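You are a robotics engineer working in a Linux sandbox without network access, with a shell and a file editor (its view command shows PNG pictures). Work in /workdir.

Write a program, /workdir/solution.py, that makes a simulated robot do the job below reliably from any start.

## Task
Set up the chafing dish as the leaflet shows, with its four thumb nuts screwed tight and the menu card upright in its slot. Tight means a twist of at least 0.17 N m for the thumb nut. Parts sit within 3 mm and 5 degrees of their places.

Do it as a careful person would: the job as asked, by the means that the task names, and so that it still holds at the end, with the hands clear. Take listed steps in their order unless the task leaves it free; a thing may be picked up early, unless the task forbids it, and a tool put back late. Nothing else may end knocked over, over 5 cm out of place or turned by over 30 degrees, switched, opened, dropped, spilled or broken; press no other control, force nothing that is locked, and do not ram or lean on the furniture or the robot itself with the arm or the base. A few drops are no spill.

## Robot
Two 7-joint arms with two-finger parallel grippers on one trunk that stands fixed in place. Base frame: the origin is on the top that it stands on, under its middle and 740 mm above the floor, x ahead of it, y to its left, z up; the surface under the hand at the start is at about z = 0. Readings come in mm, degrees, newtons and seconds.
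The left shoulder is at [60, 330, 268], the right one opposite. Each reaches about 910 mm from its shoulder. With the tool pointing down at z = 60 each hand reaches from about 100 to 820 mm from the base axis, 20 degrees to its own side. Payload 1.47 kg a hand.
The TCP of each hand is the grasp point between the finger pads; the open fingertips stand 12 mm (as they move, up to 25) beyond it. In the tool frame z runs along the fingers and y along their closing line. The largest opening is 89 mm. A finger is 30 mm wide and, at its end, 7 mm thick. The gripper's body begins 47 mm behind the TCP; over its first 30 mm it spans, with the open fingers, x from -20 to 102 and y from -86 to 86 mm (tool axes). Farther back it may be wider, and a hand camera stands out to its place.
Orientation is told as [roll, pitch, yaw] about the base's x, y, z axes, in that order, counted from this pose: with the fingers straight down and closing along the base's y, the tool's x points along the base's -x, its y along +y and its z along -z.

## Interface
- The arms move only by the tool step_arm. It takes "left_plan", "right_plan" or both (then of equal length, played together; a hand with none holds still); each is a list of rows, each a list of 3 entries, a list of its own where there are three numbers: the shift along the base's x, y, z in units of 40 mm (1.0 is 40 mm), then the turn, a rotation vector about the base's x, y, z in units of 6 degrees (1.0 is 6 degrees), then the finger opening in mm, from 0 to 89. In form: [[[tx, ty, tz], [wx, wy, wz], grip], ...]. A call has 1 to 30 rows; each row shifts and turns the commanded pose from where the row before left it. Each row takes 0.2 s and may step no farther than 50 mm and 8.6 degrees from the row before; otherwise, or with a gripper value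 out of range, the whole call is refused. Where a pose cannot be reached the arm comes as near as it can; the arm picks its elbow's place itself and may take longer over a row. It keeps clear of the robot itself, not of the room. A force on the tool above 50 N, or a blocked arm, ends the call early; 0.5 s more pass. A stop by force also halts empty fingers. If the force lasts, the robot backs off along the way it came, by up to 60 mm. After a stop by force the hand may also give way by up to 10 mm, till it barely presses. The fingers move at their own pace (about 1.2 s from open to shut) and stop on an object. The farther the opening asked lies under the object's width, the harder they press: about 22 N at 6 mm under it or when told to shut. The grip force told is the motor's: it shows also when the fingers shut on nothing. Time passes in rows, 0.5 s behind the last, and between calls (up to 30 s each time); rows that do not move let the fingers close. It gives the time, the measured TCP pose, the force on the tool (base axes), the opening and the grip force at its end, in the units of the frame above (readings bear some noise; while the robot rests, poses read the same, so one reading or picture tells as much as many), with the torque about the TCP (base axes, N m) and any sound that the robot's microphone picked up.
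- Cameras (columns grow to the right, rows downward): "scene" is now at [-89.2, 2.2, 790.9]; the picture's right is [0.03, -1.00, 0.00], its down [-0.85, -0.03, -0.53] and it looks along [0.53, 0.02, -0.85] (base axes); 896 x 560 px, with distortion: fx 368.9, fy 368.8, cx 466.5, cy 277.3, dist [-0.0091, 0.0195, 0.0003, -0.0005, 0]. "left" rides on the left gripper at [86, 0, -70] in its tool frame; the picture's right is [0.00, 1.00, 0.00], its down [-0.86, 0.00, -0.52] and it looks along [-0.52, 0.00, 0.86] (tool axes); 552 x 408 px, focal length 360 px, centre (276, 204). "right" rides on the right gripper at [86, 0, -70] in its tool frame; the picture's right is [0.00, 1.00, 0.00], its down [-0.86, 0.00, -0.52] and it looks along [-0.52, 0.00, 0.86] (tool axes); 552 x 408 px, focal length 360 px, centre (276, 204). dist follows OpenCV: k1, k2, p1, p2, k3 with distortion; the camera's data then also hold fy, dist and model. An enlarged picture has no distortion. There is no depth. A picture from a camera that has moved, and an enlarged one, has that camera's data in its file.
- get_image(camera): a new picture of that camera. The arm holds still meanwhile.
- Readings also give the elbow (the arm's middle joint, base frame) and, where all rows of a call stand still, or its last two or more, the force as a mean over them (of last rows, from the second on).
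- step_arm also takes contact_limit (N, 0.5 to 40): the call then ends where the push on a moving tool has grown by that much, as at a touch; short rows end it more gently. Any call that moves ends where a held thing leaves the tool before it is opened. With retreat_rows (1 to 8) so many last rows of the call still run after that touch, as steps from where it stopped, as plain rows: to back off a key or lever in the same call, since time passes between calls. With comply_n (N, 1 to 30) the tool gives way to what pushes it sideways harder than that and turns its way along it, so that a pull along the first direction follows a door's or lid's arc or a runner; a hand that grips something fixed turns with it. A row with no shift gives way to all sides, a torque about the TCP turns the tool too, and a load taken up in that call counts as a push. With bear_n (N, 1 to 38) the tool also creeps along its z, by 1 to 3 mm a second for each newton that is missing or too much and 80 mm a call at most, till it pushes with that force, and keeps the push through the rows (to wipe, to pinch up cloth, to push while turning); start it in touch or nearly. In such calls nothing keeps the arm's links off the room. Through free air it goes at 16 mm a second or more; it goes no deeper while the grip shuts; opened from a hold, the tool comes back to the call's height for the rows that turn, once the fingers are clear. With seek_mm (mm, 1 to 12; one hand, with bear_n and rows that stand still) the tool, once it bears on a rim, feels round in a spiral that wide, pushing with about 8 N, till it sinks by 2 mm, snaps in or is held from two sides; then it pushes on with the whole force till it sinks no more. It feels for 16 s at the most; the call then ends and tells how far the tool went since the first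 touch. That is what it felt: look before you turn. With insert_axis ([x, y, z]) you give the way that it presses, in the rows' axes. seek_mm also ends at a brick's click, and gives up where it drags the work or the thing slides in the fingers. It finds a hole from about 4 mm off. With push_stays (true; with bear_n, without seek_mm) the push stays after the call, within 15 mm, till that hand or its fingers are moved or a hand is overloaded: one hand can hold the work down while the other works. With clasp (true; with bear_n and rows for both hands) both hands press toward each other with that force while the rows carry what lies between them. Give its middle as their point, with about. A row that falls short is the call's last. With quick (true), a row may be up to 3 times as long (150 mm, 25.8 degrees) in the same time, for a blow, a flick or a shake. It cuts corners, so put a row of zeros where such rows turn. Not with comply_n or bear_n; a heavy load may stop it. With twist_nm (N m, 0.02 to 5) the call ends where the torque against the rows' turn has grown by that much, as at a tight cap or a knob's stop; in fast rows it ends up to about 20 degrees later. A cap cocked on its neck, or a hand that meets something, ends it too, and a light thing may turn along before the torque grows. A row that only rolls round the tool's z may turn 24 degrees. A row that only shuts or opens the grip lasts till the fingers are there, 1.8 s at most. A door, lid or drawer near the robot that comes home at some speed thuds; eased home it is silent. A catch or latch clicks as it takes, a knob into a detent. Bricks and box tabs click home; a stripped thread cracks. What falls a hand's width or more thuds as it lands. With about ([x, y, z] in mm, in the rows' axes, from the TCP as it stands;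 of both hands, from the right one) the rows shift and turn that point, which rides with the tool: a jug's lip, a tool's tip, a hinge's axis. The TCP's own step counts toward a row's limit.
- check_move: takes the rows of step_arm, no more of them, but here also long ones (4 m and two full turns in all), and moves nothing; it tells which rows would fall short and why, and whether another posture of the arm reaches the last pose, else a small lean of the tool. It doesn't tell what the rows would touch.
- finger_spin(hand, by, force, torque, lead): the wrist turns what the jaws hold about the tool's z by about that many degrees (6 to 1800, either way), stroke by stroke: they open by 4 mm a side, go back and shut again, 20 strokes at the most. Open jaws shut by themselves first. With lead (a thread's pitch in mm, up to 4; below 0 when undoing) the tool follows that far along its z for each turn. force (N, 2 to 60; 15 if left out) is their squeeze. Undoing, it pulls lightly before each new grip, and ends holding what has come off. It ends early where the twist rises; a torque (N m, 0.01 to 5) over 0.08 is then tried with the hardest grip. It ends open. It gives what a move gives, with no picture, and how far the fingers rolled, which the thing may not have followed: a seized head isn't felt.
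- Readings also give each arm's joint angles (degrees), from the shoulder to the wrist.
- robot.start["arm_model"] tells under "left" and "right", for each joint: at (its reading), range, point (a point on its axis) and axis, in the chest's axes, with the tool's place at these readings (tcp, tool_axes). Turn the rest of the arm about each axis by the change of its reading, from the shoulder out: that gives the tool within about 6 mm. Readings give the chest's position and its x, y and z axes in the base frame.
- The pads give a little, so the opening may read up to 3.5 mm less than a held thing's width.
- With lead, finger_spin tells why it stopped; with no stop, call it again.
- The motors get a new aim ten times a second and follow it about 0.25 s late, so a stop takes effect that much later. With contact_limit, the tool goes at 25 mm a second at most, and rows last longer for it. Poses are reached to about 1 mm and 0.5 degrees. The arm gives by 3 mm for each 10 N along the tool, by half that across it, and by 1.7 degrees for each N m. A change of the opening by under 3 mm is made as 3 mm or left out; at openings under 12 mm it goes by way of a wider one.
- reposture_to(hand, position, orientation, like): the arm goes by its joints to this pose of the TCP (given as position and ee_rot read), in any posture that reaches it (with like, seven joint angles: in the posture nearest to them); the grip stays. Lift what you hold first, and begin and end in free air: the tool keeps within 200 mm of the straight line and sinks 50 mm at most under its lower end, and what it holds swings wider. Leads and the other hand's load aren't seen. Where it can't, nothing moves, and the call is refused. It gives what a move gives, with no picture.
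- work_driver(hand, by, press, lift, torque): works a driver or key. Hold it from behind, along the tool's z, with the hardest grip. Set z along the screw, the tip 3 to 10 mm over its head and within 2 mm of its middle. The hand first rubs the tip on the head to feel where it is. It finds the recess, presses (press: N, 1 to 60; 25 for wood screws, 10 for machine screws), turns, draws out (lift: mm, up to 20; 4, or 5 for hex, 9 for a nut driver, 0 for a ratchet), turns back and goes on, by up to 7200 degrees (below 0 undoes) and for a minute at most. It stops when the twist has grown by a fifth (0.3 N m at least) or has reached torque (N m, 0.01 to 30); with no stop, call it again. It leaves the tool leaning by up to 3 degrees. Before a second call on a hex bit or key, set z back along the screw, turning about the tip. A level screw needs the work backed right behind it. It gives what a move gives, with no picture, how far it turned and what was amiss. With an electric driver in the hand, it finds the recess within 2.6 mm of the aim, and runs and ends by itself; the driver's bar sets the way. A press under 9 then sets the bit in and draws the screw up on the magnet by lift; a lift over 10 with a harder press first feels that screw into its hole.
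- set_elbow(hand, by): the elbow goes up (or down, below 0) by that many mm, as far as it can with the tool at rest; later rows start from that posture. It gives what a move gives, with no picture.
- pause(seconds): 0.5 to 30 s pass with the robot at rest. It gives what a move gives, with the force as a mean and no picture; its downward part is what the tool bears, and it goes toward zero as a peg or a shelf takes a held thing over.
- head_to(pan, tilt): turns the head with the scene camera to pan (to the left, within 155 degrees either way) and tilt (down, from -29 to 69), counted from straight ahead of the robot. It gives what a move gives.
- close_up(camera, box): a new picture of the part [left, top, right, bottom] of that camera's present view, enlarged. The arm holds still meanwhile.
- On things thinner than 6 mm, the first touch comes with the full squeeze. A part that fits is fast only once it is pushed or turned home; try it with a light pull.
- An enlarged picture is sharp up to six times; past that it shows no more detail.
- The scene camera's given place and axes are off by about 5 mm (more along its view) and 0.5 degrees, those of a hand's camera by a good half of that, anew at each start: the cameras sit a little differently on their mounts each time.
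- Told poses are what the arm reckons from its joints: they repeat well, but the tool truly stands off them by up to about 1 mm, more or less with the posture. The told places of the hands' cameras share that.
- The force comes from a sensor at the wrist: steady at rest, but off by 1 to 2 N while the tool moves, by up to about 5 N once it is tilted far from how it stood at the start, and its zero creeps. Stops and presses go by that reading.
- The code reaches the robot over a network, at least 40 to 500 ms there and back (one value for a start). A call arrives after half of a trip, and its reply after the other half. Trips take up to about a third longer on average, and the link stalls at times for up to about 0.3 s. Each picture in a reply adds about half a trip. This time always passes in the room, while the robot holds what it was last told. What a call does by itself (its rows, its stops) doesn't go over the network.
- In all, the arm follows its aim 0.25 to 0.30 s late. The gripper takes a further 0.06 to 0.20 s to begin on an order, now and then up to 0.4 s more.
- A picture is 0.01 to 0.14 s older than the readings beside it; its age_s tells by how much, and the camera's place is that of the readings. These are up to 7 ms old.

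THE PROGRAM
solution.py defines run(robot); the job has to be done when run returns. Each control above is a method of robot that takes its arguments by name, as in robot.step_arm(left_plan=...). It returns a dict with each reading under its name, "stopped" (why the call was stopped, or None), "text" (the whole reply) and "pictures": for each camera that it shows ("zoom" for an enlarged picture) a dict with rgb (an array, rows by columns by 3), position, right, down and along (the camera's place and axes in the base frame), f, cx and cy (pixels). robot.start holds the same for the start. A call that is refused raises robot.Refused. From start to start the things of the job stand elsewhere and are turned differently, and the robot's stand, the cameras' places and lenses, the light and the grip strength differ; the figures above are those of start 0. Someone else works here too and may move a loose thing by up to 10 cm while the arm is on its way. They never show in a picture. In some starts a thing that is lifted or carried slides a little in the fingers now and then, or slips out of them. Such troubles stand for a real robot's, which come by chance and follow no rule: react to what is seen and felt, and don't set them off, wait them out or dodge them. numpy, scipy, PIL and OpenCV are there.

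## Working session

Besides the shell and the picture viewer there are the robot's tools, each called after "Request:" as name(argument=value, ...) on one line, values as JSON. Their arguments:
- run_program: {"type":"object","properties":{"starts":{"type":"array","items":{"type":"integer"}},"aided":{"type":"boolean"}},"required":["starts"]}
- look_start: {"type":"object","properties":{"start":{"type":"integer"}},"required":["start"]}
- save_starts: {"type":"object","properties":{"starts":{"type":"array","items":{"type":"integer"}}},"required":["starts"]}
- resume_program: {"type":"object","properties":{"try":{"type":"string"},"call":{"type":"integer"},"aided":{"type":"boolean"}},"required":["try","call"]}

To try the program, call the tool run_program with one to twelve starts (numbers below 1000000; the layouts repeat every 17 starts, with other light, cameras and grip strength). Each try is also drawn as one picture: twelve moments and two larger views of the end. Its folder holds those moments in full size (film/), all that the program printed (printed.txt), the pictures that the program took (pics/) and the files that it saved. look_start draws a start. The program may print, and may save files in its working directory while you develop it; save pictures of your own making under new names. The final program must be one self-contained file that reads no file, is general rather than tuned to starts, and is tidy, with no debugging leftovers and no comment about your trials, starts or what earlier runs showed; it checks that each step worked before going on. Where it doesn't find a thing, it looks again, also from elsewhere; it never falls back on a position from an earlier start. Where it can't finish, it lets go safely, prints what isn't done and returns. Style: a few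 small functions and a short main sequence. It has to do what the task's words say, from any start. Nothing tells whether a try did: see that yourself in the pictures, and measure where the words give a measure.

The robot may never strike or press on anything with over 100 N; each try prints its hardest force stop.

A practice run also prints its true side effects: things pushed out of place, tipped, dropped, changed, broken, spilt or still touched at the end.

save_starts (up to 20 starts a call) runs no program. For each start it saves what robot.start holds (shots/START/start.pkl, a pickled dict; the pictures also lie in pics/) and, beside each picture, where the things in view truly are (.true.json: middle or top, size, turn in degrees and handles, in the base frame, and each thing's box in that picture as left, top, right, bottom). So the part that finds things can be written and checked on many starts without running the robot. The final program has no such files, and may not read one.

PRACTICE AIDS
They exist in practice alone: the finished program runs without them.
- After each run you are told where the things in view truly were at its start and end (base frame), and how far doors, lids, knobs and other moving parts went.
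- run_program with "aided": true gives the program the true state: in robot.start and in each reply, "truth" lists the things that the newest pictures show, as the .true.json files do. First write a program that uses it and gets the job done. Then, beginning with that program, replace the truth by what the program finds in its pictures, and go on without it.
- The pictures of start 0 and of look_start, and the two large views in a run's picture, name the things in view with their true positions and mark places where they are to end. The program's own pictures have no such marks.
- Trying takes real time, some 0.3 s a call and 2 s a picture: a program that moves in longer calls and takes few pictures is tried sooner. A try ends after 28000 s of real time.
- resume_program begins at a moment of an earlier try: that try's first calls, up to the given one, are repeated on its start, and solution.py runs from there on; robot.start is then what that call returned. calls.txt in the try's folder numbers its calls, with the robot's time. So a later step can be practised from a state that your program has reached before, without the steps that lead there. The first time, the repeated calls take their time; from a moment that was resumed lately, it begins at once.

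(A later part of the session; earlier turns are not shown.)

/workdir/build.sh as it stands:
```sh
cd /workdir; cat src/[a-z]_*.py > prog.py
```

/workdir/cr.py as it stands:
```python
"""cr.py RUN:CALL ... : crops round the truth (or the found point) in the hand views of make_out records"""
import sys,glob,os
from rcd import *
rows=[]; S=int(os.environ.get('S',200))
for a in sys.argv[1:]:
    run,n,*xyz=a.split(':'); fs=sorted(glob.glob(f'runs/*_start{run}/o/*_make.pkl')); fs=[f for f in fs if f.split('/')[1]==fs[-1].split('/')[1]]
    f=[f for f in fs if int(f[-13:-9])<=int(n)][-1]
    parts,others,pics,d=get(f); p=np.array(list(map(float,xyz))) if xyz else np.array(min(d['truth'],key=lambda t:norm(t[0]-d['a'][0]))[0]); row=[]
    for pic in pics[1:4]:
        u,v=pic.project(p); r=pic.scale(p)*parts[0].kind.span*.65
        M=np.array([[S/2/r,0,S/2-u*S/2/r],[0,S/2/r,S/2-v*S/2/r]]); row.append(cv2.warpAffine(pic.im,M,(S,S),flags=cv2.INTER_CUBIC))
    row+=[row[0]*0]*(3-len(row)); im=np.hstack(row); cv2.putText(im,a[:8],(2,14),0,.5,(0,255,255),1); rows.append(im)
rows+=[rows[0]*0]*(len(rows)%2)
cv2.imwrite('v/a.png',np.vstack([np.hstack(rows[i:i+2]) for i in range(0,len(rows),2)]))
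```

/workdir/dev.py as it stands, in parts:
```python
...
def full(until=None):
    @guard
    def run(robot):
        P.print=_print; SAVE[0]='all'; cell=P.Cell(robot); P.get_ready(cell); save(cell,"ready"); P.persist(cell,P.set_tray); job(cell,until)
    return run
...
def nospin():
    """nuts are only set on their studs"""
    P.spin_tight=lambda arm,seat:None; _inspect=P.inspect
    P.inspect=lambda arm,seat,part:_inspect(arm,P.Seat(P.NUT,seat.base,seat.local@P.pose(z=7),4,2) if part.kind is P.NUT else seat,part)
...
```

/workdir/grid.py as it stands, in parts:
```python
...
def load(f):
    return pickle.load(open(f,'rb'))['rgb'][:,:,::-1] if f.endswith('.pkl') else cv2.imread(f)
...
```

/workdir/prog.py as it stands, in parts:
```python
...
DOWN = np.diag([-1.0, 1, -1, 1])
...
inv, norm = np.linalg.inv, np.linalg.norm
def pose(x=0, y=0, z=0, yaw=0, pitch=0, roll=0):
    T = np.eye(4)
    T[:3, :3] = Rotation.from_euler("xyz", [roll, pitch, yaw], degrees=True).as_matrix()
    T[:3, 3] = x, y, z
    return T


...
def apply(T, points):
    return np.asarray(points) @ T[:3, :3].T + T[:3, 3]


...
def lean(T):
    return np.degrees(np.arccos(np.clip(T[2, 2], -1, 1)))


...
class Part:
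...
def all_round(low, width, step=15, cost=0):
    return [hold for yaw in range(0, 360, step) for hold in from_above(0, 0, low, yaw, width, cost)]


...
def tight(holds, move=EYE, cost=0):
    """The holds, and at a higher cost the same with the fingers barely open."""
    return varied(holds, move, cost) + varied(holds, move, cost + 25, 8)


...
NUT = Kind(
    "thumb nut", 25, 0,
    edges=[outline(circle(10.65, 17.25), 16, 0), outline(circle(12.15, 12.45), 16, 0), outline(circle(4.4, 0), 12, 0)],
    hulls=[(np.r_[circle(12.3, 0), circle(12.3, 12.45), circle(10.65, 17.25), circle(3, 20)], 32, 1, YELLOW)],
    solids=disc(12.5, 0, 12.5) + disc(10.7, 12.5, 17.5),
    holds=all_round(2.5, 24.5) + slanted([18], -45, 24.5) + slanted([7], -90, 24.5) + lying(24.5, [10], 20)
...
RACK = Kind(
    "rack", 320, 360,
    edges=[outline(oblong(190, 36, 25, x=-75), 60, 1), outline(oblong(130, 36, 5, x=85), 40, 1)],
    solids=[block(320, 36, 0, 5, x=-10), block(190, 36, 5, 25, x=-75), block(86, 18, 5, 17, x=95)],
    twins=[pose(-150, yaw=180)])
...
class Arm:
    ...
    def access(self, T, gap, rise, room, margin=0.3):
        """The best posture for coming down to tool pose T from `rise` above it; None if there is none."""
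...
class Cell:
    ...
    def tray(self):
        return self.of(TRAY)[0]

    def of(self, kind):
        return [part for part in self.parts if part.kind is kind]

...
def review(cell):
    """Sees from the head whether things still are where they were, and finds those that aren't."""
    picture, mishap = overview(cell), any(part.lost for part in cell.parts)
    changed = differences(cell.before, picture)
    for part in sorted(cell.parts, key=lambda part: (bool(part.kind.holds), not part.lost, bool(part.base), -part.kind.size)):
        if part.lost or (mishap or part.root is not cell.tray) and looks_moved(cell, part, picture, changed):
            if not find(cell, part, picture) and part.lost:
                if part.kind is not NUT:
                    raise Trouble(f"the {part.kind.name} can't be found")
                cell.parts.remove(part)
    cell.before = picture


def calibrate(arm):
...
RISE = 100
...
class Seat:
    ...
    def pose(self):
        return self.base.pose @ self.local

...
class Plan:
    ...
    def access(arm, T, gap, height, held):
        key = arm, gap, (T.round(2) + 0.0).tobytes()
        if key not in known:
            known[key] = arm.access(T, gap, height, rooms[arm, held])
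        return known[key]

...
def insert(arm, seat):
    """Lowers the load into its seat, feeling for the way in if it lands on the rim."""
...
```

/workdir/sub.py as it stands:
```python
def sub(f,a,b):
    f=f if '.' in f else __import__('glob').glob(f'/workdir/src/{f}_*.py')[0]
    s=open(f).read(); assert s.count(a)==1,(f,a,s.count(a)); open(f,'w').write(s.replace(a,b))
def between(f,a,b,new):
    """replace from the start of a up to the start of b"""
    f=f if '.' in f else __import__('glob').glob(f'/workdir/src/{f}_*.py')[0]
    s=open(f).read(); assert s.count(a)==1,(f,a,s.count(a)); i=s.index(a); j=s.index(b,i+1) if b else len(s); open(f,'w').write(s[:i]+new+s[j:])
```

```bash
cd /workdir && cat > /tmp/e.py <<'E'
from sub import *
sub('f','''                cell.parts.remove(part)
    cell.before = picture
''','''                cell.parts.remove(part)
    if not mishap:
        cell.before = picture
''')
E
PYTHONPATH=. python /tmp/e.py; sh build.sh; cat > solution.py <<'E'
import sys; sys.path.insert(0,'/workdir')
import dev
def run(robot):
    dev.DROP.update(nut=.7,leg=.25,can=.4)
    dev.nospin()
    dev.full(dev.P.PAN)(robot)
E
cat iv.sh ev.sh ll.sh; df -h /workdir | tail -1; du -sh runs
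```

```text
# iv.sh GLOB: mishaps and what was done about them
X='SAVED|PLACES|NO PLAN' W=${W:-130} sh ev.sh "$1" | awk '/^--/{print;next} /INJECT|PRINT/{on=1} /DONE/{if(on)print $1,"DONE"; on=0;next} /injected drop/{next} on{k=$1 $2 $3; if(k!=p) print; p=k}' | sed -e 's/thumb //;s/fuel //;s/stopped: stopped in/stop/;s/: the force on the tool changed.*/ touch/;s/ [0-9]*s$//;s/\] [0-9.]*$/]/;s/\. / /g;s/\.\]/]/g'
# ev.sh GLOB [pattern]: the events of runs
for d in /workdir/runs/$1; do echo "-- $(basename $d)"; awk '/^#/{n=substr($1,2)} /^==/{sub(/^== /,""); print n, $0} /^Traceback/{t=1} t{print}' $d/log.txt | grep -Ev "${X:-SAVED}" | grep -E "${2:-.}" | sed -e 's/Trying again: //' -e 's/  */ /g' -e 's/\.0\b//g' -e 's/, / /g'| cut -c1-${W:-200}; done
# ll.sh RUN FROM TO : compact log of calls FROM..TO
awk -v a=$2 -v b=$3 '/^#/{n=substr($1,2)+0} n>=a&&n<=b' /workdir/runs/$1/log.txt | sed -e 's/ *\(left\|right\) joints allow[^]]*\]//' -e 's/; the commanded pose is now the measured one//' -e 's/stopped in row \([0-9]*\) ([a-z]* hand):/STOP\1/' -e 's/the force on the tool changed by as much as was asked/touch/' -e 's/step_arm //' -e 's/reposture_to hand=/rep /' -e 's/pos=.*lik=//' -e 's/close_up camera=/pic /' -e 's/ box=.*//' -e 's/, / /g' -e 's/ M \[[^]]*\]//' -e 's/\/[0-9]* \[/ [/' -e 's/ [0-9.]*s$//' -e 's/  */ /g' | awk '/^#/{if(l)print l; l=$0; next} /^ t[0-9]/{l=l" ->"$0; next} {if(l)print l; l=""; print}END{if(l)print l}' | cut -c1-${W:-260}
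/dev/vda        252G   18G   64G  23% /
17G	runs
```

Request:
run_program(starts=[188,190,191,193,196,198], aided=true)

```text
start 188: the program ran to its end; ended at 975 s after 661 calls; force stops 0; side effects: none; picture: runs/040_start188/film.png
truly, at the start (base frame, mm): burner tray middle [567.0, 108.0, 17.0], turned 88.0 degrees; square leg middle [734.0, -37.0, 66.0], turned 95.0 degrees; square leg middle [730.0, 13.0, 66.0], turned 95.0 degrees; square leg middle [726.0, 63.0, 66.0], turned 95.0 degrees; square leg middle [722.0, 113.0, 66.0], turned 95.0 degrees; fuel can middle [759.0, 442.0, 21.0], turned 99.0 degrees; pan frame middle [691.0, -251.0, 6.0], turned 90.0 degrees; water pan middle [480.0, -203.0, 35.0], turned 89.0 degrees; food dish middle [474.0, 360.0, 32.0], turned -167.0 degrees; dish lid middle [606.0, 357.0, 16.0], turned -180.0 degrees; food dish middle [416.0, 528.0, 32.0], turned -175.0 degrees; dish lid middle [587.0, 540.0, 16.0], turned -169.0 degrees; menu card middle [714.0, 207.0, 33.0], turned 95.0 degrees; thumb nut middle [762.0, 309.0, 10.0], turned 80.0 degrees; thumb nut middle [687.0, 419.0, 10.0], turned 79.0 degrees; thumb nut middle [712.0, 319.0, 10.0], turned 99.0 degrees
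truly, at the end (base frame, mm): burner tray middle [525.0, 109.0, 17.0], turned 89.0 degrees; square leg middle [457.0, 247.0, 73.0], turned 90.0 degrees; square leg middle [452.0, -27.0, 73.0], turned 89.0 degrees; square leg middle [576.0, 245.0, 73.0], turned 90.0 degrees; fuel can middle [514.0, 55.0, 33.0], turned 101.0 degrees; fuel can middle [515.0, 165.0, 33.0], turned 94.0 degrees; pan frame middle [513.0, 108.0, 118.0], turned 89.0 degrees; water pan middle [480.0, -210.0, 35.0], turned 89.0 degrees; food dish middle [474.0, 360.0, 32.0], turned -167.0 degrees; dish lid middle [606.0, 357.0, 16.0], turned -180.0 degrees; food dish middle [416.0, 528.0, 32.0], turned -175.0 degrees; dish lid middle [587.0, 540.0, 16.0], turned -169.0 degrees; menu card middle [714.0, 207.0, 33.0], turned 95.0 degrees; thumb nut middle [457.0, 247.0, 140.0], turned 95.0 degrees; thumb nut middle [576.0, 245.0, 140.0], turned 74.0 degrees; thumb nut middle [572.0, -29.0, 140.0], turned 97.0 degrees
FAILED the thumb nut doesn't get into its place

start 190: the program ran to its end; ended at 1382 s after 882 calls; force stops 0; side effects: cd knob2 on the floor; picture: runs/040_start190/film.png
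truly, at the start (base frame, mm): burner tray middle [524.0, -118.0, 17.0], turned 132.0 degrees; square leg middle [739.0, -83.0, 66.0], turned 141.0 degrees; square leg middle [701.0, -52.0, 66.0], turned 141.0 degrees; square leg middle [662.0, -20.0, 66.0], turned 141.0 degrees; square leg middle [623.0, 11.0, 66.0], turned 141.0 degrees; fuel can middle [443.0, 268.0, 21.0], turned 149.0 degrees; fuel can middle [330.0, 352.0, 21.0], turned 117.0 degrees; pan frame middle [858.0, -268.0, 6.0], turned 139.0 degrees; water pan middle [692.0, -432.0, 35.0], turned 134.0 degrees; food dish middle [269.0, -11.0, 32.0], turned -120.0 degrees; dish lid middle [375.0, 93.0, 16.0], turned -138.0 degrees; food dish middle [144.0, 151.0, 32.0], turned -154.0 degrees; dish lid middle [272.0, 240.0, 16.0], turned -137.0 degrees; menu card middle [549.0, 71.0, 33.0], turned 141.0 degrees; thumb nut middle [551.0, 193.0, 10.0], turned 144.0 degrees; thumb nut middle [511.0, 217.0, 10.0], turned 124.0 degrees
truly, at the end (base frame, mm): burner tray middle [495.0, -144.0, 17.0], turned 132.0 degrees; square leg middle [351.0, -90.0, 73.0], turned 42.0 degrees; square leg middle [624.0, -213.0, 73.0], turned 133.0 degrees; square leg middle [535.0, -293.0, 73.0], turned 132.0 degrees; square leg middle [440.0, -9.0, 73.0], turned -48.0 degrees; fuel can middle [524.0, -192.0, 33.0], turned 146.0 degrees; fuel can middle [450.0, -111.0, 33.0], turned 114.0 degrees; pan frame middle [488.0, -151.0, 118.0], turned 132.0 degrees; water pan middle [623.0, -433.0, 35.0], turned 134.0 degrees; food dish middle [269.0, -11.0, 32.0], turned -120.0 degrees; dish lid middle [375.0, 93.0, 16.0], turned -138.0 degrees; food dish middle [144.0, 151.0, 32.0], turned -154.0 degrees; dish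 lid middle [272.0, 240.0, 16.0], turned -137.0 degrees; menu card middle [549.0, 71.0, 33.0], turned 141.0 degrees; thumb nut middle [572.0, -233.0, 23.0], turned 96.0 degrees; thumb nut middle [535.0, -293.0, 140.0], turned 45.0 degrees
FAILED the thumb nut doesn't get into its place
FAILED the thumb nut doesn't get into its place

start 191: the program ran to its end; ended at 1477 s after 880 calls; force stops 0; side effects: cd knob2 on the floor; picture: runs/040_start191/film.png
truly, at the start (base frame, mm): burner tray middle [556.0, -86.0, 17.0], turned 139.0 degrees; square leg middle [755.0, -72.0, 66.0], turned 135.0 degrees; square leg middle [720.0, -36.0, 66.0], turned 135.0 degrees; square leg middle [685.0, -1.0, 66.0], turned 135.0 degrees; square leg middle [650.0, 35.0, 66.0], turned 135.0 degrees; fuel can middle [424.0, 253.0, 21.0], turned 137.0 degrees; fuel can middle [337.0, 365.0, 21.0], turned 148.0 degrees; pan frame middle [880.0, -277.0, 6.0], turned 135.0 degrees; water pan middle [709.0, -426.0, 35.0], turned 141.0 degrees; food dish middle [285.0, 22.0, 32.0], turned -144.0 degrees; dish lid middle [386.0, 113.0, 16.0], turned -130.0 degrees; food dish middle [117.0, 115.0, 32.0], turned -96.0 degrees; dish lid middle [248.0, 247.0, 16.0], turned -131.0 degrees; menu card middle [583.0, 102.0, 33.0], turned 135.0 degrees; thumb nut middle [544.0, 198.0, 10.0], turned 143.0 degrees; thumb nut middle [486.0, 217.0, 10.0], turned 132.0 degrees
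truly, at the end (base frame, mm): burner tray middle [531.0, -115.0, 17.0], turned 139.0 degrees; square leg middle [381.0, -79.0, 73.0], turned 49.0 degrees; square leg middle [667.0, -168.0, 73.0], turned 139.0 degrees; square leg middle [588.0, -259.0, 73.0], turned 140.0 degrees; square leg middle [460.0, 11.0, 73.0], turned 139.0 degrees; fuel can middle [566.0, -160.0, 33.0], turned 141.0 degrees; fuel can middle [482.0, -88.0, 33.0], turned 153.0 degrees; pan frame middle [524.0, -124.0, 118.0], turned 140.0 degrees; water pan middle [659.0, -426.0, 35.0], turned 141.0 degrees; food dish middle [285.0, 22.0, 32.0], turned -144.0 degrees; dish lid middle [382.0, 116.0, 16.0], turned -130.0 degrees; food dish middle [117.0, 115.0, 32.0], turned -96.0 degrees; dish lid middle [248.0, 247.0, 16.0], turned -131.0 degrees; menu card middle [585.0, 105.0, 32.0], turned 135.0 degrees; thumb nut middle [588.0, -259.0, 140.0], turned 149.0 degrees; thumb nut middle [667.0, -168.0, 140.0], turned 117.0 degrees
FAILED the thumb nut doesn't get into its place
FAILED the thumb nut doesn't get into its place

start 193: the program ran to its end; ended at 1164 s after 728 calls; force stops 0; side effects: none; picture: runs/040_start193/film.png
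truly, at the start (base frame, mm): burner tray middle [539.0, -94.0, 17.0], turned 133.0 degrees; square leg middle [750.0, -101.0, 66.0], turned 126.0 degrees; square leg middle [720.0, -60.0, 66.0], turned 126.0 degrees; square leg middle [691.0, -20.0, 66.0], turned 126.0 degrees; square leg middle [661.0, 20.0, 66.0], turned 126.0 degrees; fuel can middle [421.0, 266.0, 21.0], turned 160.0 degrees; fuel can middle [350.0, 326.0, 21.0], turned 116.0 degrees; pan frame middle [870.0, -260.0, 6.0], turned 133.0 degrees; water pan middle [695.0, -374.0, 35.0], turned 136.0 degrees; food dish middle [291.0, 8.0, 32.0], turned -141.0 degrees; dish lid middle [384.0, 120.0, 16.0], turned -141.0 degrees; food dish middle [122.0, 78.0, 32.0], turned -135.0 degrees; dish lid middle [224.0, 260.0, 16.0], turned -156.0 degrees; menu card middle [605.0, 97.0, 33.0], turned 126.0 degrees; thumb nut middle [547.0, 185.0, 10.0], turned 153.0 degrees; thumb nut middle [511.0, 230.0, 10.0], turned 117.0 degrees
truly, at the end (base frame, mm): burner tray middle [539.0, -94.0, 17.0], turned 133.0 degrees; square leg middle [393.0, -43.0, 73.0], turned 44.0 degrees; square leg middle [480.0, 39.0, 73.0], turned 43.0 degrees; square leg middle [668.0, -160.0, 73.0], turned 133.0 degrees; square leg middle [581.0, -242.0, 73.0], turned 133.0 degrees; fuel can middle [569.0, -141.0, 33.0], turned 158.0 degrees; fuel can middle [493.0, -62.0, 33.0], turned 114.0 degrees; pan frame middle [531.0, -102.0, 118.0], turned 133.0 degrees; water pan middle [652.0, -399.0, 35.0], turned 136.0 degrees; food dish middle [291.0, 8.0, 32.0], turned -141.0 degrees; dish lid middle [384.0, 120.0, 16.0], turned -141.0 degrees; food dish middle [122.0, 78.0, 32.0], turned -135.0 degrees; dish lid middle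 [224.0, 260.0, 16.0], turned -156.0 degrees; menu card middle [606.0, 97.0, 33.0], turned 126.0 degrees; thumb nut middle [581.0, -242.0, 140.0], turned 156.0 degrees; thumb nut middle [480.0, 39.0, 140.0], turned 113.0 degrees
FAILED the thumb nut doesn't get into its place

start 196: the program ran to its end; ended at 1410 s after 874 calls; force stops 0; side effects: none; picture: runs/040_start196/film.png
truly, at the start (base frame, mm): burner tray middle [528.0, -102.0, 17.0], turned 128.0 degrees; square leg middle [759.0, -58.0, 66.0], turned 131.0 degrees; square leg middle [726.0, -20.0, 66.0], turned 131.0 degrees; square leg middle [694.0, 17.0, 66.0], turned 131.0 degrees; square leg middle [661.0, 55.0, 66.0], turned 131.0 degrees; fuel can middle [438.0, 278.0, 21.0], turned 126.0 degrees; fuel can middle [298.0, 343.0, 21.0], turned 174.0 degrees; pan frame middle [890.0, -272.0, 6.0], turned 138.0 degrees; water pan middle [714.0, -397.0, 35.0], turned 138.0 degrees; food dish middle [275.0, 17.0, 32.0], turned -133.0 degrees; dish lid middle [388.0, 115.0, 16.0], turned -135.0 degrees; food dish middle [95.0, 70.0, 32.0], turned -138.0 degrees; dish lid middle [225.0, 212.0, 16.0], turned -143.0 degrees; menu card middle [599.0, 127.0, 33.0], turned 131.0 degrees; thumb nut middle [527.0, 188.0, 10.0], turned 146.0 degrees; thumb nut middle [487.0, 232.0, 10.0], turned 157.0 degrees
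truly, at the end (base frame, mm): burner tray middle [528.0, -102.0, 17.0], turned 128.0 degrees; square leg middle [388.0, -37.0, 73.0], turned -142.0 degrees; square leg middle [556.0, -254.0, 73.0], turned 128.0 degrees; square leg middle [483.0, 36.0, 73.0], turned 128.0 degrees; square leg middle [650.0, -180.0, 73.0], turned 128.0 degrees; fuel can middle [554.0, -152.0, 33.0], turned 119.0 degrees; fuel can middle [486.0, -65.0, 33.0], turned 171.0 degrees; pan frame middle [520.0, -109.0, 118.0], turned 128.0 degrees; water pan middle [714.0, -397.0, 35.0], turned 138.0 degrees; food dish middle [275.0, 17.0, 32.0], turned -133.0 degrees; dish lid middle [388.0, 115.0, 16.0], turned -135.0 degrees; food dish middle [95.0, 70.0, 32.0], turned -138.0 degrees; dish lid middle [225.0, 212.0, 16.0], turned -143.0 degrees; menu card middle [599.0, 127.0, 33.0], turned 131.0 degrees; thumb nut middle [555.0, -254.0, 140.0], turned 141.0 degrees; thumb nut middle [483.0, 36.0, 140.0], turned 120.0 degrees
FAILED the thumb nut doesn't get into its place

start 198: the program ran to its end; ended at 2112 s after 1137 calls; force stops 0; side effects: none; picture: runs/040_start198/film.png
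truly, at the start (base frame, mm): burner tray middle [539.0, -98.0, 17.0], turned 134.0 degrees; square leg middle [747.0, -74.0, 66.0], turned 133.0 degrees; square leg middle [713.0, -37.0, 66.0], turned 133.0 degrees; square leg middle [679.0, 0.0, 66.0], turned 133.0 degrees; square leg middle [645.0, 37.0, 66.0], turned 133.0 degrees; fuel can middle [398.0, 247.0, 21.0], turned 144.0 degrees; fuel can middle [365.0, 353.0, 21.0], turned 134.0 degrees; pan frame middle [887.0, -310.0, 6.0], turned 131.0 degrees; water pan middle [716.0, -428.0, 35.0], turned 134.0 degrees; food dish middle [269.0, -7.0, 32.0], turned -131.0 degrees; dish lid middle [374.0, 101.0, 16.0], turned -146.0 degrees; food dish middle [131.0, 132.0, 32.0], turned -151.0 degrees; dish lid middle [248.0, 208.0, 16.0], turned -135.0 degrees; menu card middle [581.0, 107.0, 33.0], turned 133.0 degrees; thumb nut middle [529.0, 198.0, 10.0], turned 143.0 degrees; thumb nut middle [480.0, 239.0, 10.0], turned 127.0 degrees
truly, at the end (base frame, mm): burner tray middle [539.0, -99.0, 17.0], turned 134.0 degrees; square leg middle [392.0, -49.0, 73.0], turned -136.0 degrees; square leg middle [582.0, -246.0, 73.0], turned 134.0 degrees; square leg middle [479.0, 34.0, 73.0], turned 44.0 degrees; square leg middle [669.0, -164.0, 73.0], turned 134.0 degrees; fuel can middle [570.0, -146.0, 33.0], turned 143.0 degrees; fuel can middle [493.0, -67.0, 33.0], turned 133.0 degrees; pan frame middle [531.0, -107.0, 118.0], turned 133.0 degrees; water pan middle [716.0, -428.0, 35.0], turned 134.0 degrees; food dish middle [269.0, -7.0, 32.0], turned -131.0 degrees; dish lid middle [374.0, 101.0, 16.0], turned -146.0 degrees; food dish middle [131.0, 132.0, 32.0], turned -151.0 degrees; dish lid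 middle [248.0, 208.0, 16.0], turned -135.0 degrees; menu card middle [582.0, 109.0, 33.0], turned 133.0 degrees; thumb nut middle [582.0, -246.0, 140.0], turned 111.0 degrees; thumb nut middle [669.0, -164.0, 140.0], turned 121.0 degrees
FAILED the thumb nut doesn't get into its place
/workdir/prog.py:1699: UserWarning: Gimbal lock detected. Setting third angle to zero since it is not possible to uniquely determine all angles.
  plan = plan_move(cell, [part], goal, headroom(part.kind), holds)
FAILED the thumb nut doesn't get into its place
```

```bash
cd /workdir; W=110 sh iv.sh '040_start188'; W=110 sh iv.sh '040_start19[01]'
```

```text
-- 040_start188
87 PRINT the can has slipped
105 MAKE can [717 531 20] 3 q0.74 [716.3 530.7 21.3] lean1 truth ((717 530 21) 85 0)
105 PLAN can left 17 (0 0 38.2|0 0 30) [ -17 51 0 56 0 73 -116]
135 DONE
276 INJECT leg (458.5 0.5 181.1|-0.8 -0.5 92.4)
291 MAKE leg [488 -31 10] 3 q0.82 [492.8 -34.6 23.4] lean82 truth ((493 -34 22) 89 83)
291 PLAN leg left 69 (-20.2 0 88|0 -37 0) [ 23 22 0 111 55 59 -120]
321 DONE
382 INJECT nut (673.3 373.3 76.3|0 -0 1.3)
397 MAKE nut [690 421 9] 3 q0.77 [689.3 420.6 10.3] lean6 truth ((690 420 10) 77 0)
397 PLAN nut left 6 (0 0 27.4|0 0 -15) [ -6 40 0 76 -6 66 107]
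427 DONE
508 INJECT nut (666 136.7 133.5|-0.5 0.9 -0.5)
523 MAKE nut [710 296 9] 3 NONE truth ((576 245 140) 74 0)
536 MAKE nut [614 240 10] 3 q0.94 [601.9 233.9 24.6] lean92 truth ((576 245 140) 74 0)
536 PRINT no nut can be brought to its place
548 MAKE nut [704 296 9] 3 NONE truth ((576 245 140) 74 0)
561 MAKE nut [614 240 10] 3 q0.97 [602.1 233.8 24.8] lean91 truth ((576 245 140) 74 0)
561 PRINT no nut can be brought to its place
573 MAKE nut [703 295 9] 3 NONE truth ((576 245 140) 74 0)
586 MAKE nut [614 240 10] 3 q0.86 [602.1 233.8 24.2] lean91 truth ((576 245 140) 74 0)
586 PRINT no nut can be brought to its place
598 MAKE nut [703 295 9] 3 NONE truth ((576 245 140) 74 0)
611 MAKE nut [614 240 10] 3 q0.91 [602 233.9 25 ] lean92 truth ((576 245 140) 74 0)
611 PRINT no nut can be brought to its place
623 MAKE nut [703 295 9] 3 NONE truth ((576 245 140) 74 0)
636 MAKE nut [614 240 10] 3 q0.91 [602.1 233.9 24.7] lean92 truth ((576 245 140) 74 0)
636 PRINT no nut can be brought to its place
648 MAKE nut [710 296 9] 3 NONE truth ((576 245 140) 74 0)
661 MAKE nut [614 240 10] 3 q0.86 [601.7 233.7 23.8] lean92 truth ((576 245 140) 74 0)
661 PRINT no nut can be brought to its place
661 FAILED the nut doesn't get into its place
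-- 040_start190
202 INJECT leg (538.2 -7.1 87.7|-0.1 0.1 139)
217 MAKE leg [590 -11 10] 3 q0.67 [615.9 -24.2 27.7] lean73 truth ((615 -24 27) 104 73)
217 PLAN leg left 160 (-22.4 -0 54.1|-0 66 180) [32 46 0 62 5 77 40]
247 DONE
382 INJECT nut (484.5 116.4 80.2|0 -0 -1)
397 MAKE nut [471 252 9] 3 q1.12 [471.5 250.1 13 ] lean90 truth ((511 217 10) 124 0)
397 PLAN nut left 68 (-17.9 0 24|-0 53 180) [ 30 6 0 131 -42 62 -49]
428 PLAN nut right 29 (0 0 27.4|0 0 165) [ 43 25 -40 85 16 76 -116]
440 DONE
457 INJECT nut (572.4 -196.4 187.9|-2.6 -2.9 -1.6)
476 MAKE nut [ 764 -256 9] 3 NONE truth ((551 193 10) 144 0)
487 MAKE nut [ 572 -196 9] 3 NONE truth ((551 193 10) 144 0)
489 PLAN nut left 35 (-5 -2.9 31.5|0 36 -150) [ 22 6 0 134 -62 31 104]
503 INJECT nut (537.4 -293.2 194.1|0.5 -0.3 -61.4)
518 MAKE nut [ 589 -236 10] 3 q0.57 [ 573 -232.7 17.6] lean67 truth ((572 -233 23) 96 151)
529 MAKE nut [ 529 -215 80] 3 q0.96 [ 574.5 -231.4 23.8] lean163 truth ((572 -233 23) 96 151)
529 PLAN nut left 35 (-4.1 -4.1 31.5|0 36 -135) [ 26 2 0 137 -56 42 114]
555 PLAN nut right 20 (0 0 27.4|0 0 90) [ 44 0 -40 112 0 68 -38]
566 DONE
574 PRINT the nut is not where it should be
592 MAKE nut [ 760 -255 9] 3 NONE truth ((572 -233 23) 96 151)
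607 MAKE nut [ 769 -257 9] 3 NONE truth ((572 -233 23) 96 151)
609 PLAN nut right 184 (-4 0 31.4|0 24 180) [ 31 40 -30 91 28 31 -11]
612 PRINT the nut is not where it should be
629 MAKE nut [ 760 -255 9] 3 NONE truth ((572 -233 23) 96 151)
631 PLAN nut right 187 (-7.1 -1.9 30.3|0 48 -165) [ 42 41 -40 100 106 21 -91]
636 PRINT the nut is not where it should be
655 MAKE nut [ 760 -255 9] 3 NONE truth ((572 -233 23) 96 151)
657 PLAN nut right 186 (-3.9 1 31.4|0 24 165) [ 32 41 -30 90 16 32 15]
660 PRINT the nut is not where it should be
677 MAKE nut [ 760 -255 9] 3 NONE truth ((572 -233 23) 96 151)
679 PLAN nut right 192 (-3.9 -1 31.4|0 24 -165) [ 29 40 -30 90 39 35 -35]
683 PRINT the nut is not where it should be
701 MAKE nut [ 760 -255 9] 3 NONE truth ((572 -233 23) 96 151)
703 PLAN nut right 194 (-5.6 -1.5 31.5|0 36 -165) [ 40 41 -40 98 72 26 -60]
707 PRINT the nut is not where it should be
725 MAKE nut [ 761 -255 9] 3 NONE truth ((572 -233 23) 96 151)
727 PLAN nut right 195 (-5 -2.9 31.5|0 36 -150) [ 28 38 -30 95 68 33 -76]
731 PRINT the nut is not where it should be
731 FAILED the nut doesn't get into its place
737 PLAN nut right 66 (-3.5 2 31.4|0 24 150) [ 47 31 -50 115 22 26 18]
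740 PRINT the nut is not where it should be
754 MAKE nut [ 667 -355 9] 3 NONE truth ((572 -233 23) 96 151)
756 PLAN nut right 66 (-2.8 2.8 31.4|0 24 135) [ 38 28 -40 111 -1 31 50]
759 PRINT the nut is not where it should be
773 MAKE nut [ 667 -355 9] 3 NONE truth ((572 -233 23) 96 151)
775 PLAN nut right 78 (-3.5 2 31.4|0 24 150) [ 47 31 -50 115 22 26 18]
778 PRINT the nut is not where it should be
792 MAKE nut [ 667 -355 9] 3 NONE truth ((572 -233 23) 96 151)
794 PLAN nut right 78 (-2.8 2.8 31.4|0 24 135) [ 38 28 -40 111 -1 31 50]
797 PRINT the nut is not where it should be
811 MAKE nut [ 667 -355 9] 3 NONE truth ((572 -233 23) 96 151)
813 PLAN nut right 80 (-2 3.5 31.4|0 24 120) [ 39 31 -40 105 -3 39 67]
816 PRINT the nut is not where it should be
830 MAKE nut [ 667 -355 9] 3 NONE truth ((572 -233 23) 96 151)
832 PLAN nut right 90 (-3.5 2 31.4|0 24 150) [ 47 31 -50 114 22 26 17]
835 PRINT the nut is not where it should be
849 MAKE nut [ 667 -355 9] 3 NONE truth ((572 -233 23) 96 151)
877 PLAN nut right 101 (-4.8 1.7 46.3|0 12 119.6) [ 34 25 -30 104 2 50 66]
880 PRINT the nut is not where it should be
880 FAILED the nut doesn't get into its place
-- 040_start191
48 PLAN menu card left 25 (0 0 70.6|0 0 0) [ 24 22 0 97 -0 61 -22]
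48 PLAN burner tray left 0 (0 0 35.6|0 0 -90) [ 41 40 0 75 -0 65 -90]
72 PLAN can left 12 (0.3 1.3 40.9|0 -12 -105) [ 6 -9 0 143 16 50 70]
98 DONE
114 INJECT can (474.5 217.5 80.5|0.3 0 1.4)
129 MAKE can [427 263 20] 3 q0.84 [424.7 260.8 21.8] lean2 truth ((425 261 21) 156 0)
129 PLAN can left 3 (0 0 38.2|0 0 180) [ 11 -11 0 145 0 46 -72]
153 DONE
383 INJECT nut (634.7 -57.1 147.4|0.1 -0.1 2.7)
402 MAKE nut [420 31 9] 3 q1.18 [416.6 30 12.6] lean91 truth ((486 217 10) 132 0)
403 PLAN nut right 16 (-1.5 -1.5 30|0 12 -135) [48 35 0 88 -0 45 1]
417 INJECT nut (643.6 -73.3 163.5|-2 0.3 1.8)
436 MAKE nut [422 30 10] 3 NONE truth ((486 217 10) 132 0)
445 MAKE nut [644 -73 9] 2 q0.58 [616.4 -64.9 15.5] lean91 truth ((544 198 10) 143 0)
448 PLAN nut left 65 (-42.5 -2.4 6.1|-84.6 9.8 126.3) [24 52 0 57 37 78 74]
452 PRINT the left hand was stop row 2 (left hand) touch
461 PLAN nut left 69 (-42.5 -1.5 7.9|-85.6 8.5 126.2) [24 51 0 59 37 78 73]
464 PRINT the nut is not where it should be
484 MAKE nut [616 -63 15] 3 q0.57 [612.7 -60.7 24.2] lean133 truth ((544 198 10) 143 0)
484 PLAN nut right 20 (-1 -1.8 30|0 12 -120) [ 52 41 0 79 3 49 -11]
511 PLAN nut right 16 (0 0 27.4|0 0 120) [ 15 33 0 67 -0 80 -64]
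522 DONE
566 PRINT no nut can be brought to its place
578 MAKE nut [ 723 -313 9] 3 NONE truth ((588 -259 140) 149 0)
592 MAKE nut [419 30 13] 3 q1.17 [416.7 29.9 13.1] lean92 truth ((667 -168 140) 117 0)
592 PRINT no nut can be brought to its place
604 MAKE nut [ 723 -313 9] 3 NONE truth ((588 -259 140) 149 0)
618 MAKE nut [417 30 13] 3 q1.17 [416.8 29.9 12.9] lean93 truth ((667 -168 140) 117 0)
618 PRINT no nut can be brought to its place
630 MAKE nut [ 723 -313 9] 3 NONE truth ((588 -259 140) 149 0)
644 MAKE nut [417 30 13] 3 q1.11 [416.7 29.8 12.5] lean91 truth ((667 -168 140) 117 0)
644 PRINT no nut can be brought to its place
656 MAKE nut [ 723 -313 9] 3 NONE truth ((588 -259 140) 149 0)
670 MAKE nut [417 30 13] 3 q1.20 [416.9 29.9 12.8] lean92 truth ((667 -168 140) 117 0)
670 PRINT no nut can be brought to its place
682 MAKE nut [ 723 -313 9] 3 NONE truth ((588 -259 140) 149 0)
696 MAKE nut [417 30 13] 3 q1.17 [416.2 29.9 13 ] lean88 truth ((667 -168 140) 117 0)
696 PRINT no nut can be brought to its place
708 MAKE nut [ 723 -313 9] 3 NONE truth ((588 -259 140) 149 0)
722 MAKE nut [416 30 13] 3 q1.21 [416.9 30 13 ] lean93 truth ((667 -168 140) 117 0)
722 PRINT no nut can be brought to its place
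722 FAILED the nut doesn't get into its place
725 PLAN nut right 33 (-2 -0.5 30|0 12 -165) [ 23 39 -30 87 28 49 -31]
728 PRINT the nut is not where it should be
742 MAKE nut [ 723 -313 9] 3 NONE truth ((588 -259 140) 149 0)
744 PLAN nut right 36 (-1.8 -1 30|0 12 -150) [ 22 40 -30 85 32 53 -48]
747 PRINT the nut is not where it should be
765 MAKE nut [ 815 -203 9] 3 NONE truth ((667 -168 140) 117 0)
776 MAKE nut [ 727 -314 9] 3 NONE truth ((588 -259 140) 149 0)
778 PLAN nut right 39 (-1.8 -1 30|0 -12 30) [ 22 40 -30 85 32 52 132]
782 PRINT the nut is not where it should be
797 MAKE nut [ 723 -313 9] 3 NONE truth ((588 -259 140) 149 0)
799 PLAN nut right 39 (-3.5 -2 31.4|0 24 -150) [ 16 32 -20 97 39 36 -58]
802 PRINT the nut is not where it should be
816 MAKE nut [ 723 -313 9] 3 NONE truth ((588 -259 140) 149 0)
818 PLAN nut right 41 (-2 -0.5 30|0 -12 15) [ 16 37 -20 88 20 47 154]
822 PRINT the nut is not where it should be
837 MAKE nut [ 723 -313 9] 3 NONE truth ((588 -259 140) 149 0)
839 PLAN nut right 43 (-2.8 -2.8 31.4|0 24 -135) [ 20 37 -30 91 49 49 -78]
843 PRINT the nut is not where it should be
862 MAKE nut [ 815 -203 9] 3 NONE truth ((667 -168 140) 117 0)
873 MAKE nut [ 727 -314 9] 3 NONE truth ((588 -259 140) 149 0)
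875 PLAN nut right 44 (-2 3.5 31.4|0 24 120) [ 23 39 -20 86 -13 49 76]
878 PRINT the nut is not where it should be
878 FAILED the nut doesn't get into its place
```

```bash
cd /workdir && for r in 193 196 198; do W=100 sh iv.sh 040_start$r | awk '{k=$0; sub(/^[0-9]* /,"",k); k=substr(k,1,22); if(seen[k]++<1 || /DONE|FAIL/) print}' | sed 's/ truth.*//'; done
```

```text
-- 040_start193
329 INJECT nut (608.8 -9.7 147.2|-0.7 0 -1.8)
344 MAKE nut [ 694 -125 10] 3 q1.18 [ 678.1 -123.2 23.6] lean90
344 PLAN nut right 19 (-1 -1.8 30|0 12 -120) [52 33 0 91 2 44 -8]
355 PRINT the nut has slipped
369 MAKE nut [437 189 9] 3 q1.21 [434.8 188.2 13.1] lean178
370 PLAN nut left 75 (-14.7 -8.5 -9.5|180 45 30) [ 2 19 0 114 29 82 34]
405 MAKE nut [462 192 9] 3 q1.32 [463.3 191.1 13.7] lean88
406 PLAN nut left 62 (-17.9 0 24|-0 53 180) [14 28 0 96 8 90 12]
433 PLAN nut right 23 (0 0 27.4|0 0 120) [ 28 35 -20 65 11 82 -64]
444 DONE
473 PRINT the nut doesn't go in
487 PLAN nut right 10 (0 0 27.4|0 0 90) [ 28 11 -20 99 4 71 -37]
498 DONE
514 INJECT nut (481.5 40.3 193.5|-0.2 -0 -2.1)
528 MAKE nut [ 713 -291 9] 3 NONE
538 MAKE nut [504 53 115] 3 q0.70 [490.3 51 137.8] lean22
538 PLAN nut left 3 (0 0 27.4|0 0 180) [22 11 0 99 21 79 44]
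560 DONE
563 PRINT no nut can be brought to its place
574 MAKE nut [ 714 -291 9] 3 NONE
591 MAKE nut [ 680 -122 24] 4 q1.07 [ 678.3 -123.1 25.1] lean92
617 MAKE nut [ 678 -123 25] 4 q1.10 [ 678.3 -123.4 24.3] lean92
644 MAKE nut [ 678 -123 24] 4 q1.08 [ 678.5 -123.3 24.4] lean92
728 FAILED the nut doesn't get into its place
-- 040_start196
92 INJECT can (363.7 302.8 57.6|0.5 0 0.6)
107 MAKE can [346 339 20] 3 q0.80 [347.1 337.9 22.3] lean2
107 PLAN can left 5 (0 0 38.2|0 0 75) [ -2 -30 0 160 0 50 -4]
131 DONE
182 INJECT leg (556.7 -252.7 94.9|0.1 0 127.6)
197 MAKE leg [ 511 -188 10] 3 q0.72 [ 504.7 -183.9 20 ] lean89
197 PLAN leg right 74 (-20.2 0 88|0 -37 0) [ 43 12 0 127 -59 66 135]
228 DONE
368 PRINT the nut has slipped
384 MAKE nut [435 167 9] 3 q1.27 [431 164.4 13 ] lean94
384 PLAN nut left 128 (-18.9 4.1 10|90 0 -114) [ 13 4 0 130 27 59 62]
413 MAKE nut [486 143 9] 3 q1.32 [486 141.7 12.6] lean88
413 PLAN nut left 86 (-17 0 25|0 -45 0) [ 4 45 20 73 1 104 -158]
420 PRINT the left hand was stop row 2 (left hand) touch
428 PLAN nut left 90 (-17.9 0 24|0 -53 0) [ 3 36 20 85 1 92 -157]
441 INJECT nut (437.6 180 227.9|51.5 84.7 48.1)
458 MAKE nut [324 186 9] 3 q1.13 [323.2 185.7 13.6] lean177
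458 PLAN nut right 90 (0 17.9 -8.5|180 -53 90) [ 71 14 0 128 -99 34 134]
489 MAKE nut [444 280 9] 3 q1.20 [440.4 275.9 12.2] lean88
489 PLAN nut left 63 (-17.9 0 24|-0 53 180) [ 5 21 0 106 4 87 5]
516 PLAN nut right 0 (0 0 27.4|0 0 105) [ 14 28 0 75 -0 78 -39]
527 DONE
543 INJECT nut (557.5 -255.2 192.7|-0.1 0.1 -5.6)
559 MAKE nut [ 794 -217 9] 3 NONE
568 MAKE nut [ 558 -255 9] 2 q0.87 [ 581.1 -240 15.2] lean0
568 PLAN nut right 11 (-1.5 -1.5 30|0 12 -135) [48 42 0 77 -1 49 4]
605 DONE
621 INJECT nut (499.7 114.7 135.8|-0.2 -0.1 -3.1)
636 MAKE nut [480 288 9] 3 q1.09 [474.4 284.5 13.3] lean175
636 PLAN nut right 72 (0 17.9 -8.5|180 -53 90) [ 60 38 0 94 -88 27 117]
666 MAKE nut [439 283 9] 3 q1.15 [439.9 281.4 13.5] lean86
666 PLAN nut left 63 (-17 0 25|0 45 180) [ 4 27 0 99 5 95 6]
691 PLAN nut left 0 (0 0 27.4|0 0 60) [ 35 8 0 103 0 70 42]
702 DONE
705 PRINT no nut can be brought to its place
733 MAKE nut [ 587 -247 15] 4 q0.79 [ 583.4 -245.7 21.1] lean3
761 MAKE nut [ 583 -246 21] 4 q0.71 [ 583 -245.8 20.7] lean3
775 MAKE nut [ 794 -216 9] 3 NONE
818 MAKE nut [ 584 -246 21] 4 q0.78 [ 583.3 -245.5 20.3] lean3
846 MAKE nut [ 583 -246 20] 4 q0.70 [ 583.2 -245.6 20.9] lean4
874 FAILED the nut doesn't get into its place
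-- 040_start198
115 PRINT the leg has slipped
134 DONE
194 MAKE leg [723 -36 10] 3 q0.72 [694.7 -22.2 37.2] lean102
206 MAKE leg [745 -74 66] 3 q0.77 [761.3 -89.3 63.4] lean25
206 PLAN leg left 89 (-21.3 0 87.1|0 -45 0) [ 44 32 -20 102 116 25 -120]
214 PRINT the left hand was stop row 3 (left hand) touch
224 PLAN leg left 90 (-22.2 0 86|0 -53 0) [ 30 31 0 101 88 13 -100]
255 PRINT the leg doesn't go in
342 PRINT the leg can't be brought into its seat
362 MAKE leg [392 323 10] 3 q0.80 [393.8 320.2 9.6] lean91
362 PLAN leg left 71 (-22.2 0 86|-0 53 180) [ 28 -13 0 152 -45 58 -49]
392 DONE
464 PRINT the pan frame is not where it should be
479 MAKE pan frame [ 856 -252 6] 2 q1.08 [ 860.1 -253.3 8.2] lean0
480 PLAN pan frame right 73 (132.2 15.6 28.5|-0 24 90) [ 11 42 0 81 19 38 -42]
500 PLAN pan frame right 53 (132.2 1.8 27|0 12 90) [ 9 45 0 71 8 54 -35]
536 PRINT the pan frame doesn't go in
557 DONE
574 INJECT nut (601.8 -13.1 160.3|-0.1 -0.1 -0.9)
593 MAKE nut [602 -13 9] 3 q0.68 [590.6 -12.2 33.4] lean83
593 PLAN nut left 13 (-41.3 -1.3 9.3|-85.3 -9.3 101.1) [29 42 0 65 10 79 57]
603 PLAN nut left 140 (-18.9 -4.1 10|90 0 -66) [ 25 50 0 57 22 85 -104]
606 PRINT the nut is not where it should be
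625 MAKE nut [589 -14 33] 3 q0.43 [586.2 -16.2 20.7] lean129
625 PLAN nut right 11 (0 0 27.4|0 0 -45) [ 49 43 0 72 0 65 -86]
638 INJECT nut (586.5 45.8 115|0.1 -0.1 -0.3)
653 MAKE nut [551 60 10] 3 q0.86 [550.4 54.9 14.9] lean32
654 PLAN nut right 32 (-4 0 31.4|0 24 180) [38 45 0 66 1 78 6]
664 PRINT the nut has slipped
681 MAKE nut [546 53 9] 3 NONE
690 PLAN nut right 18 (-1.5 -1.5 30|0 12 -135) [54 44 0 73 -2 51 10]
714 PLAN nut right 5 (0 0 27.4|0 0 105) [ 15 33 0 66 -0 81 -43]
725 DONE
742 INJECT nut (582.8 -246.2 192.6|0.1 0.2 -0.8)
760 MAKE nut [ 815 -195 9] 3 NONE
771 MAKE nut [ 379 -259 10] 3 q1.18 [ 374.6 -257.6 12.5] lean176
771 PLAN nut right 95 (-15.5 8.9 -8.5|180 -53 150) [ 45 -7 0 151 -50 68 145]
807 MAKE nut [ 814 -195 9] 3 NONE
818 MAKE nut [494 166 10] 3 q1.38 [490.5 163.7 13.1] lean88
818 PLAN nut left 69 (-17.9 0 24|-0 53 180) [16 34 0 86 9 94 14]
831 PLAN nut left 77 (-17.9 0 24|-0 53 180) [16 34 0 85 9 94 14]
843 PLAN nut left 90 (-17.9 0 24|0 -53 0) [ 1 36 20 85 -0 93 -159]
870 PLAN nut right 0 (0 0 27.4|0 0 105) [ 9 10 0 100 -0 70 -50]
881 DONE
900 PLAN nut right 18 (0 0 27.4|0 0 -135) [ 25 47 0 65 0 68 -20]
907 PRINT the right hand was stop row 2 (right hand) touch
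913 PLAN nut right 40 (0 0 27.4|0 0 -135) [ 37 49 -20 63 16 70 -27]
925 PLAN nut left 17 (3.4 -0 46.3|-0 -12 -90) [ 28 55 0 50 11 70 115]
941 PLAN nut right 52 (0 0 27.4|0 0 -135) [ 36 50 -20 63 16 70 -28]
977 MAKE nut [671 -50 10] 2 q1.20 [675.6 -46.5 13.6] lean97
977 PRINT no nut can be brought to its place
992 MAKE nut [ 815 -194 9] 3 NONE
1002 MAKE nut [586 -16 21] 2 q-0.08 [587.8 -16.6 14.4] lean97
1003 PLAN nut left 61 (-43.3 -1.3 5.6|30.5 58.1 -155.5) [21 40 0 77 37 74 67]
1007 FAILED the nut doesn't get into its place
1016 PLAN nut right 51 (-39.3 -1.1 7.7|-97.2 13 88.4) [ 25 48 0 60 0 73 -35]
1045 MAKE nut [708 -89 9] 2 q1.21 [701.6 -88.1 12.5] lean90
1045 PLAN nut right 249 (-15 0 10|-90 0 90) [ 21 51 0 58 -0 71 -25]
1059 PLAN nut right 275 (-15 0 10|-90 0 90) [ 21 52 0 57 -0 72 -24]
1085 PLAN nut right 276 (-15 0 10|-90 0 90) [ 21 51 0 58 -0 71 -25]
1098 PLAN nut right 286 (-15 0 10|-90 0 90) [ 21 51 0 58 -0 71 -26]
1111 PLAN nut right 288 (-15 0 10|-90 0 90) [ 21 51 0 58 -0 71 -25]
1125 PLAN nut right 298 (-15 0 10|-90 0 90) [ 21 51 0 58 -0 71 -27]
1132 FAILED the nut doesn't get into its place
```

```bash
cd /workdir && export OMP_NUM_THREADS=1; cat > /tmp/a.py <<'E'
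import sys; sys.path.insert(0,'/workdir')
import warnings; warnings.simplefilter('ignore')
from rcd import *
dev.log=lambda *a:None
for r,p in ((188,(602,234,24.6)),(191,(416.7,30,12.5)),(193,(678.3,-123.2,24.4)),(196,(583.3,-245.6,22)),(198,(701.6,-88,12.5)),(198,(675.6,-46.5,12.5)),(190,(572,-233,23))):
    cell=dev.load(None,f'040_start{r}/s/failed.pkl')
    cell.parts=[q for q in cell.parts if q.kind is not NUT or q.base]
    nut=Part(NUT,pose(p[0],p[1],12*(p[2]>18))); cell.parts.append(nut)
    out=[]
    for arm in cell.arms:
        room=arm.room()
        for h in tight(all_round(2.5,24.5)+all_round(8,24.5,cost=10)):
            a=arm.access(nut.pose@h.grasp,h.width+h.berth,RISE,room)
            if a: out.append((round(a.cost+h.cost),arm.name,round(lean(h.grasp@DOWN)),h.berth))
    print(r,apply(inv(cell.tray.pose),p).round(),'rack',apply(inv(cell.of(RACK)[0].pose),p).round(),len(out),sorted(out)[:4])
E
python /tmp/a.py; S=180 python cr.py 190:476:764:-256:5 191:578:723:-313:5 196:733:583:-246:20 198:593:590:-12:20 198:1002:588:-16:14 191:484:613:-61:20; cat mc2.py
```

```text
188 [126. -85.  25.] rack [130. 109.  25.] 0 []
191 [183. -44.  12.] rack [160. 169.  12.] 36 [(19, 'right', 24, 14), (27, 'left', 24, 14), (29, 'right', 24, 14), (37, 'left', 24, 14)]
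193 [-116.  -92.   24.] rack [-126.   70.   24.] 0 []
196 [-147.   34.   22.] rack [-178.  255.   22.] 0 []
198 [-104. -137.   13.] rack [-132.   43.   13.] 14 [(73, 'right', 0, 14), (73, 'right', 0, 14), (73, 'right', 0, 14), (76, 'right', 0, 14)]
198 [ -56. -147.   13.] rack [-84.  34.  13.] 2 [(63, 'right', 0, 8), (69, 'right', 0, 8)]
190 [-118.   -7.   23.] rack [-116.  221.   23.] 0 []
"""Monte Carlo of fetch() on fallen small parts, with ideal moves"""
import warnings; warnings.simplefilter('ignore')
from mc import *
dev.log=lambda *a:None
def one(a,V=0):
    cell,part,seats=case(*a); did=[]; t=time.process_time(); where=apply(inv(cell.tray.pose),part.middle).round().astype(int).tolist(),round(lean(part.pose))
    def drag(plan,goal): did.append('rake'); V and print('rake',apply(inv(cell.tray.pose),goal[:3,3]).round(),dev.fmt(goal@plan.hold.grasp@DOWN)); part.pose=goal; part.pose=shifted(goal,z=-part.corners[:,2].min()+12*covers(cell.tray,part.middle)+2*(lean(goal)>170)+.4)
    def set_down(arm,goals): did.append('relay'); part.pose=goals[0]
    P.drag=drag; P.set_down=set_down; P.pick=P.review=P.complete=lambda *a:None
    try: P.fetch(cell,Seat(NUT,seats[0].base,seats[0].local@pose(z=6),3,2) if part.kind is NUT else seats[0]); ok=True
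    except Trouble: ok=False
    return ok,' '.join(did),where,round(time.process_time()-t)
if __name__=='__main__':
    from multiprocessing import Pool
    from collections import Counter
    for name in sys.argv[2:]:
        R=Pool(2).map(one,[(n,name) for n in range(int(sys.argv[1]))],1)
        print(name,Counter(r[:2] for r in R).most_common(),'time',max(r[3] for r in R),[(n,*r[2]) for n,r in enumerate(R) if not r[0]],flush=True)
```

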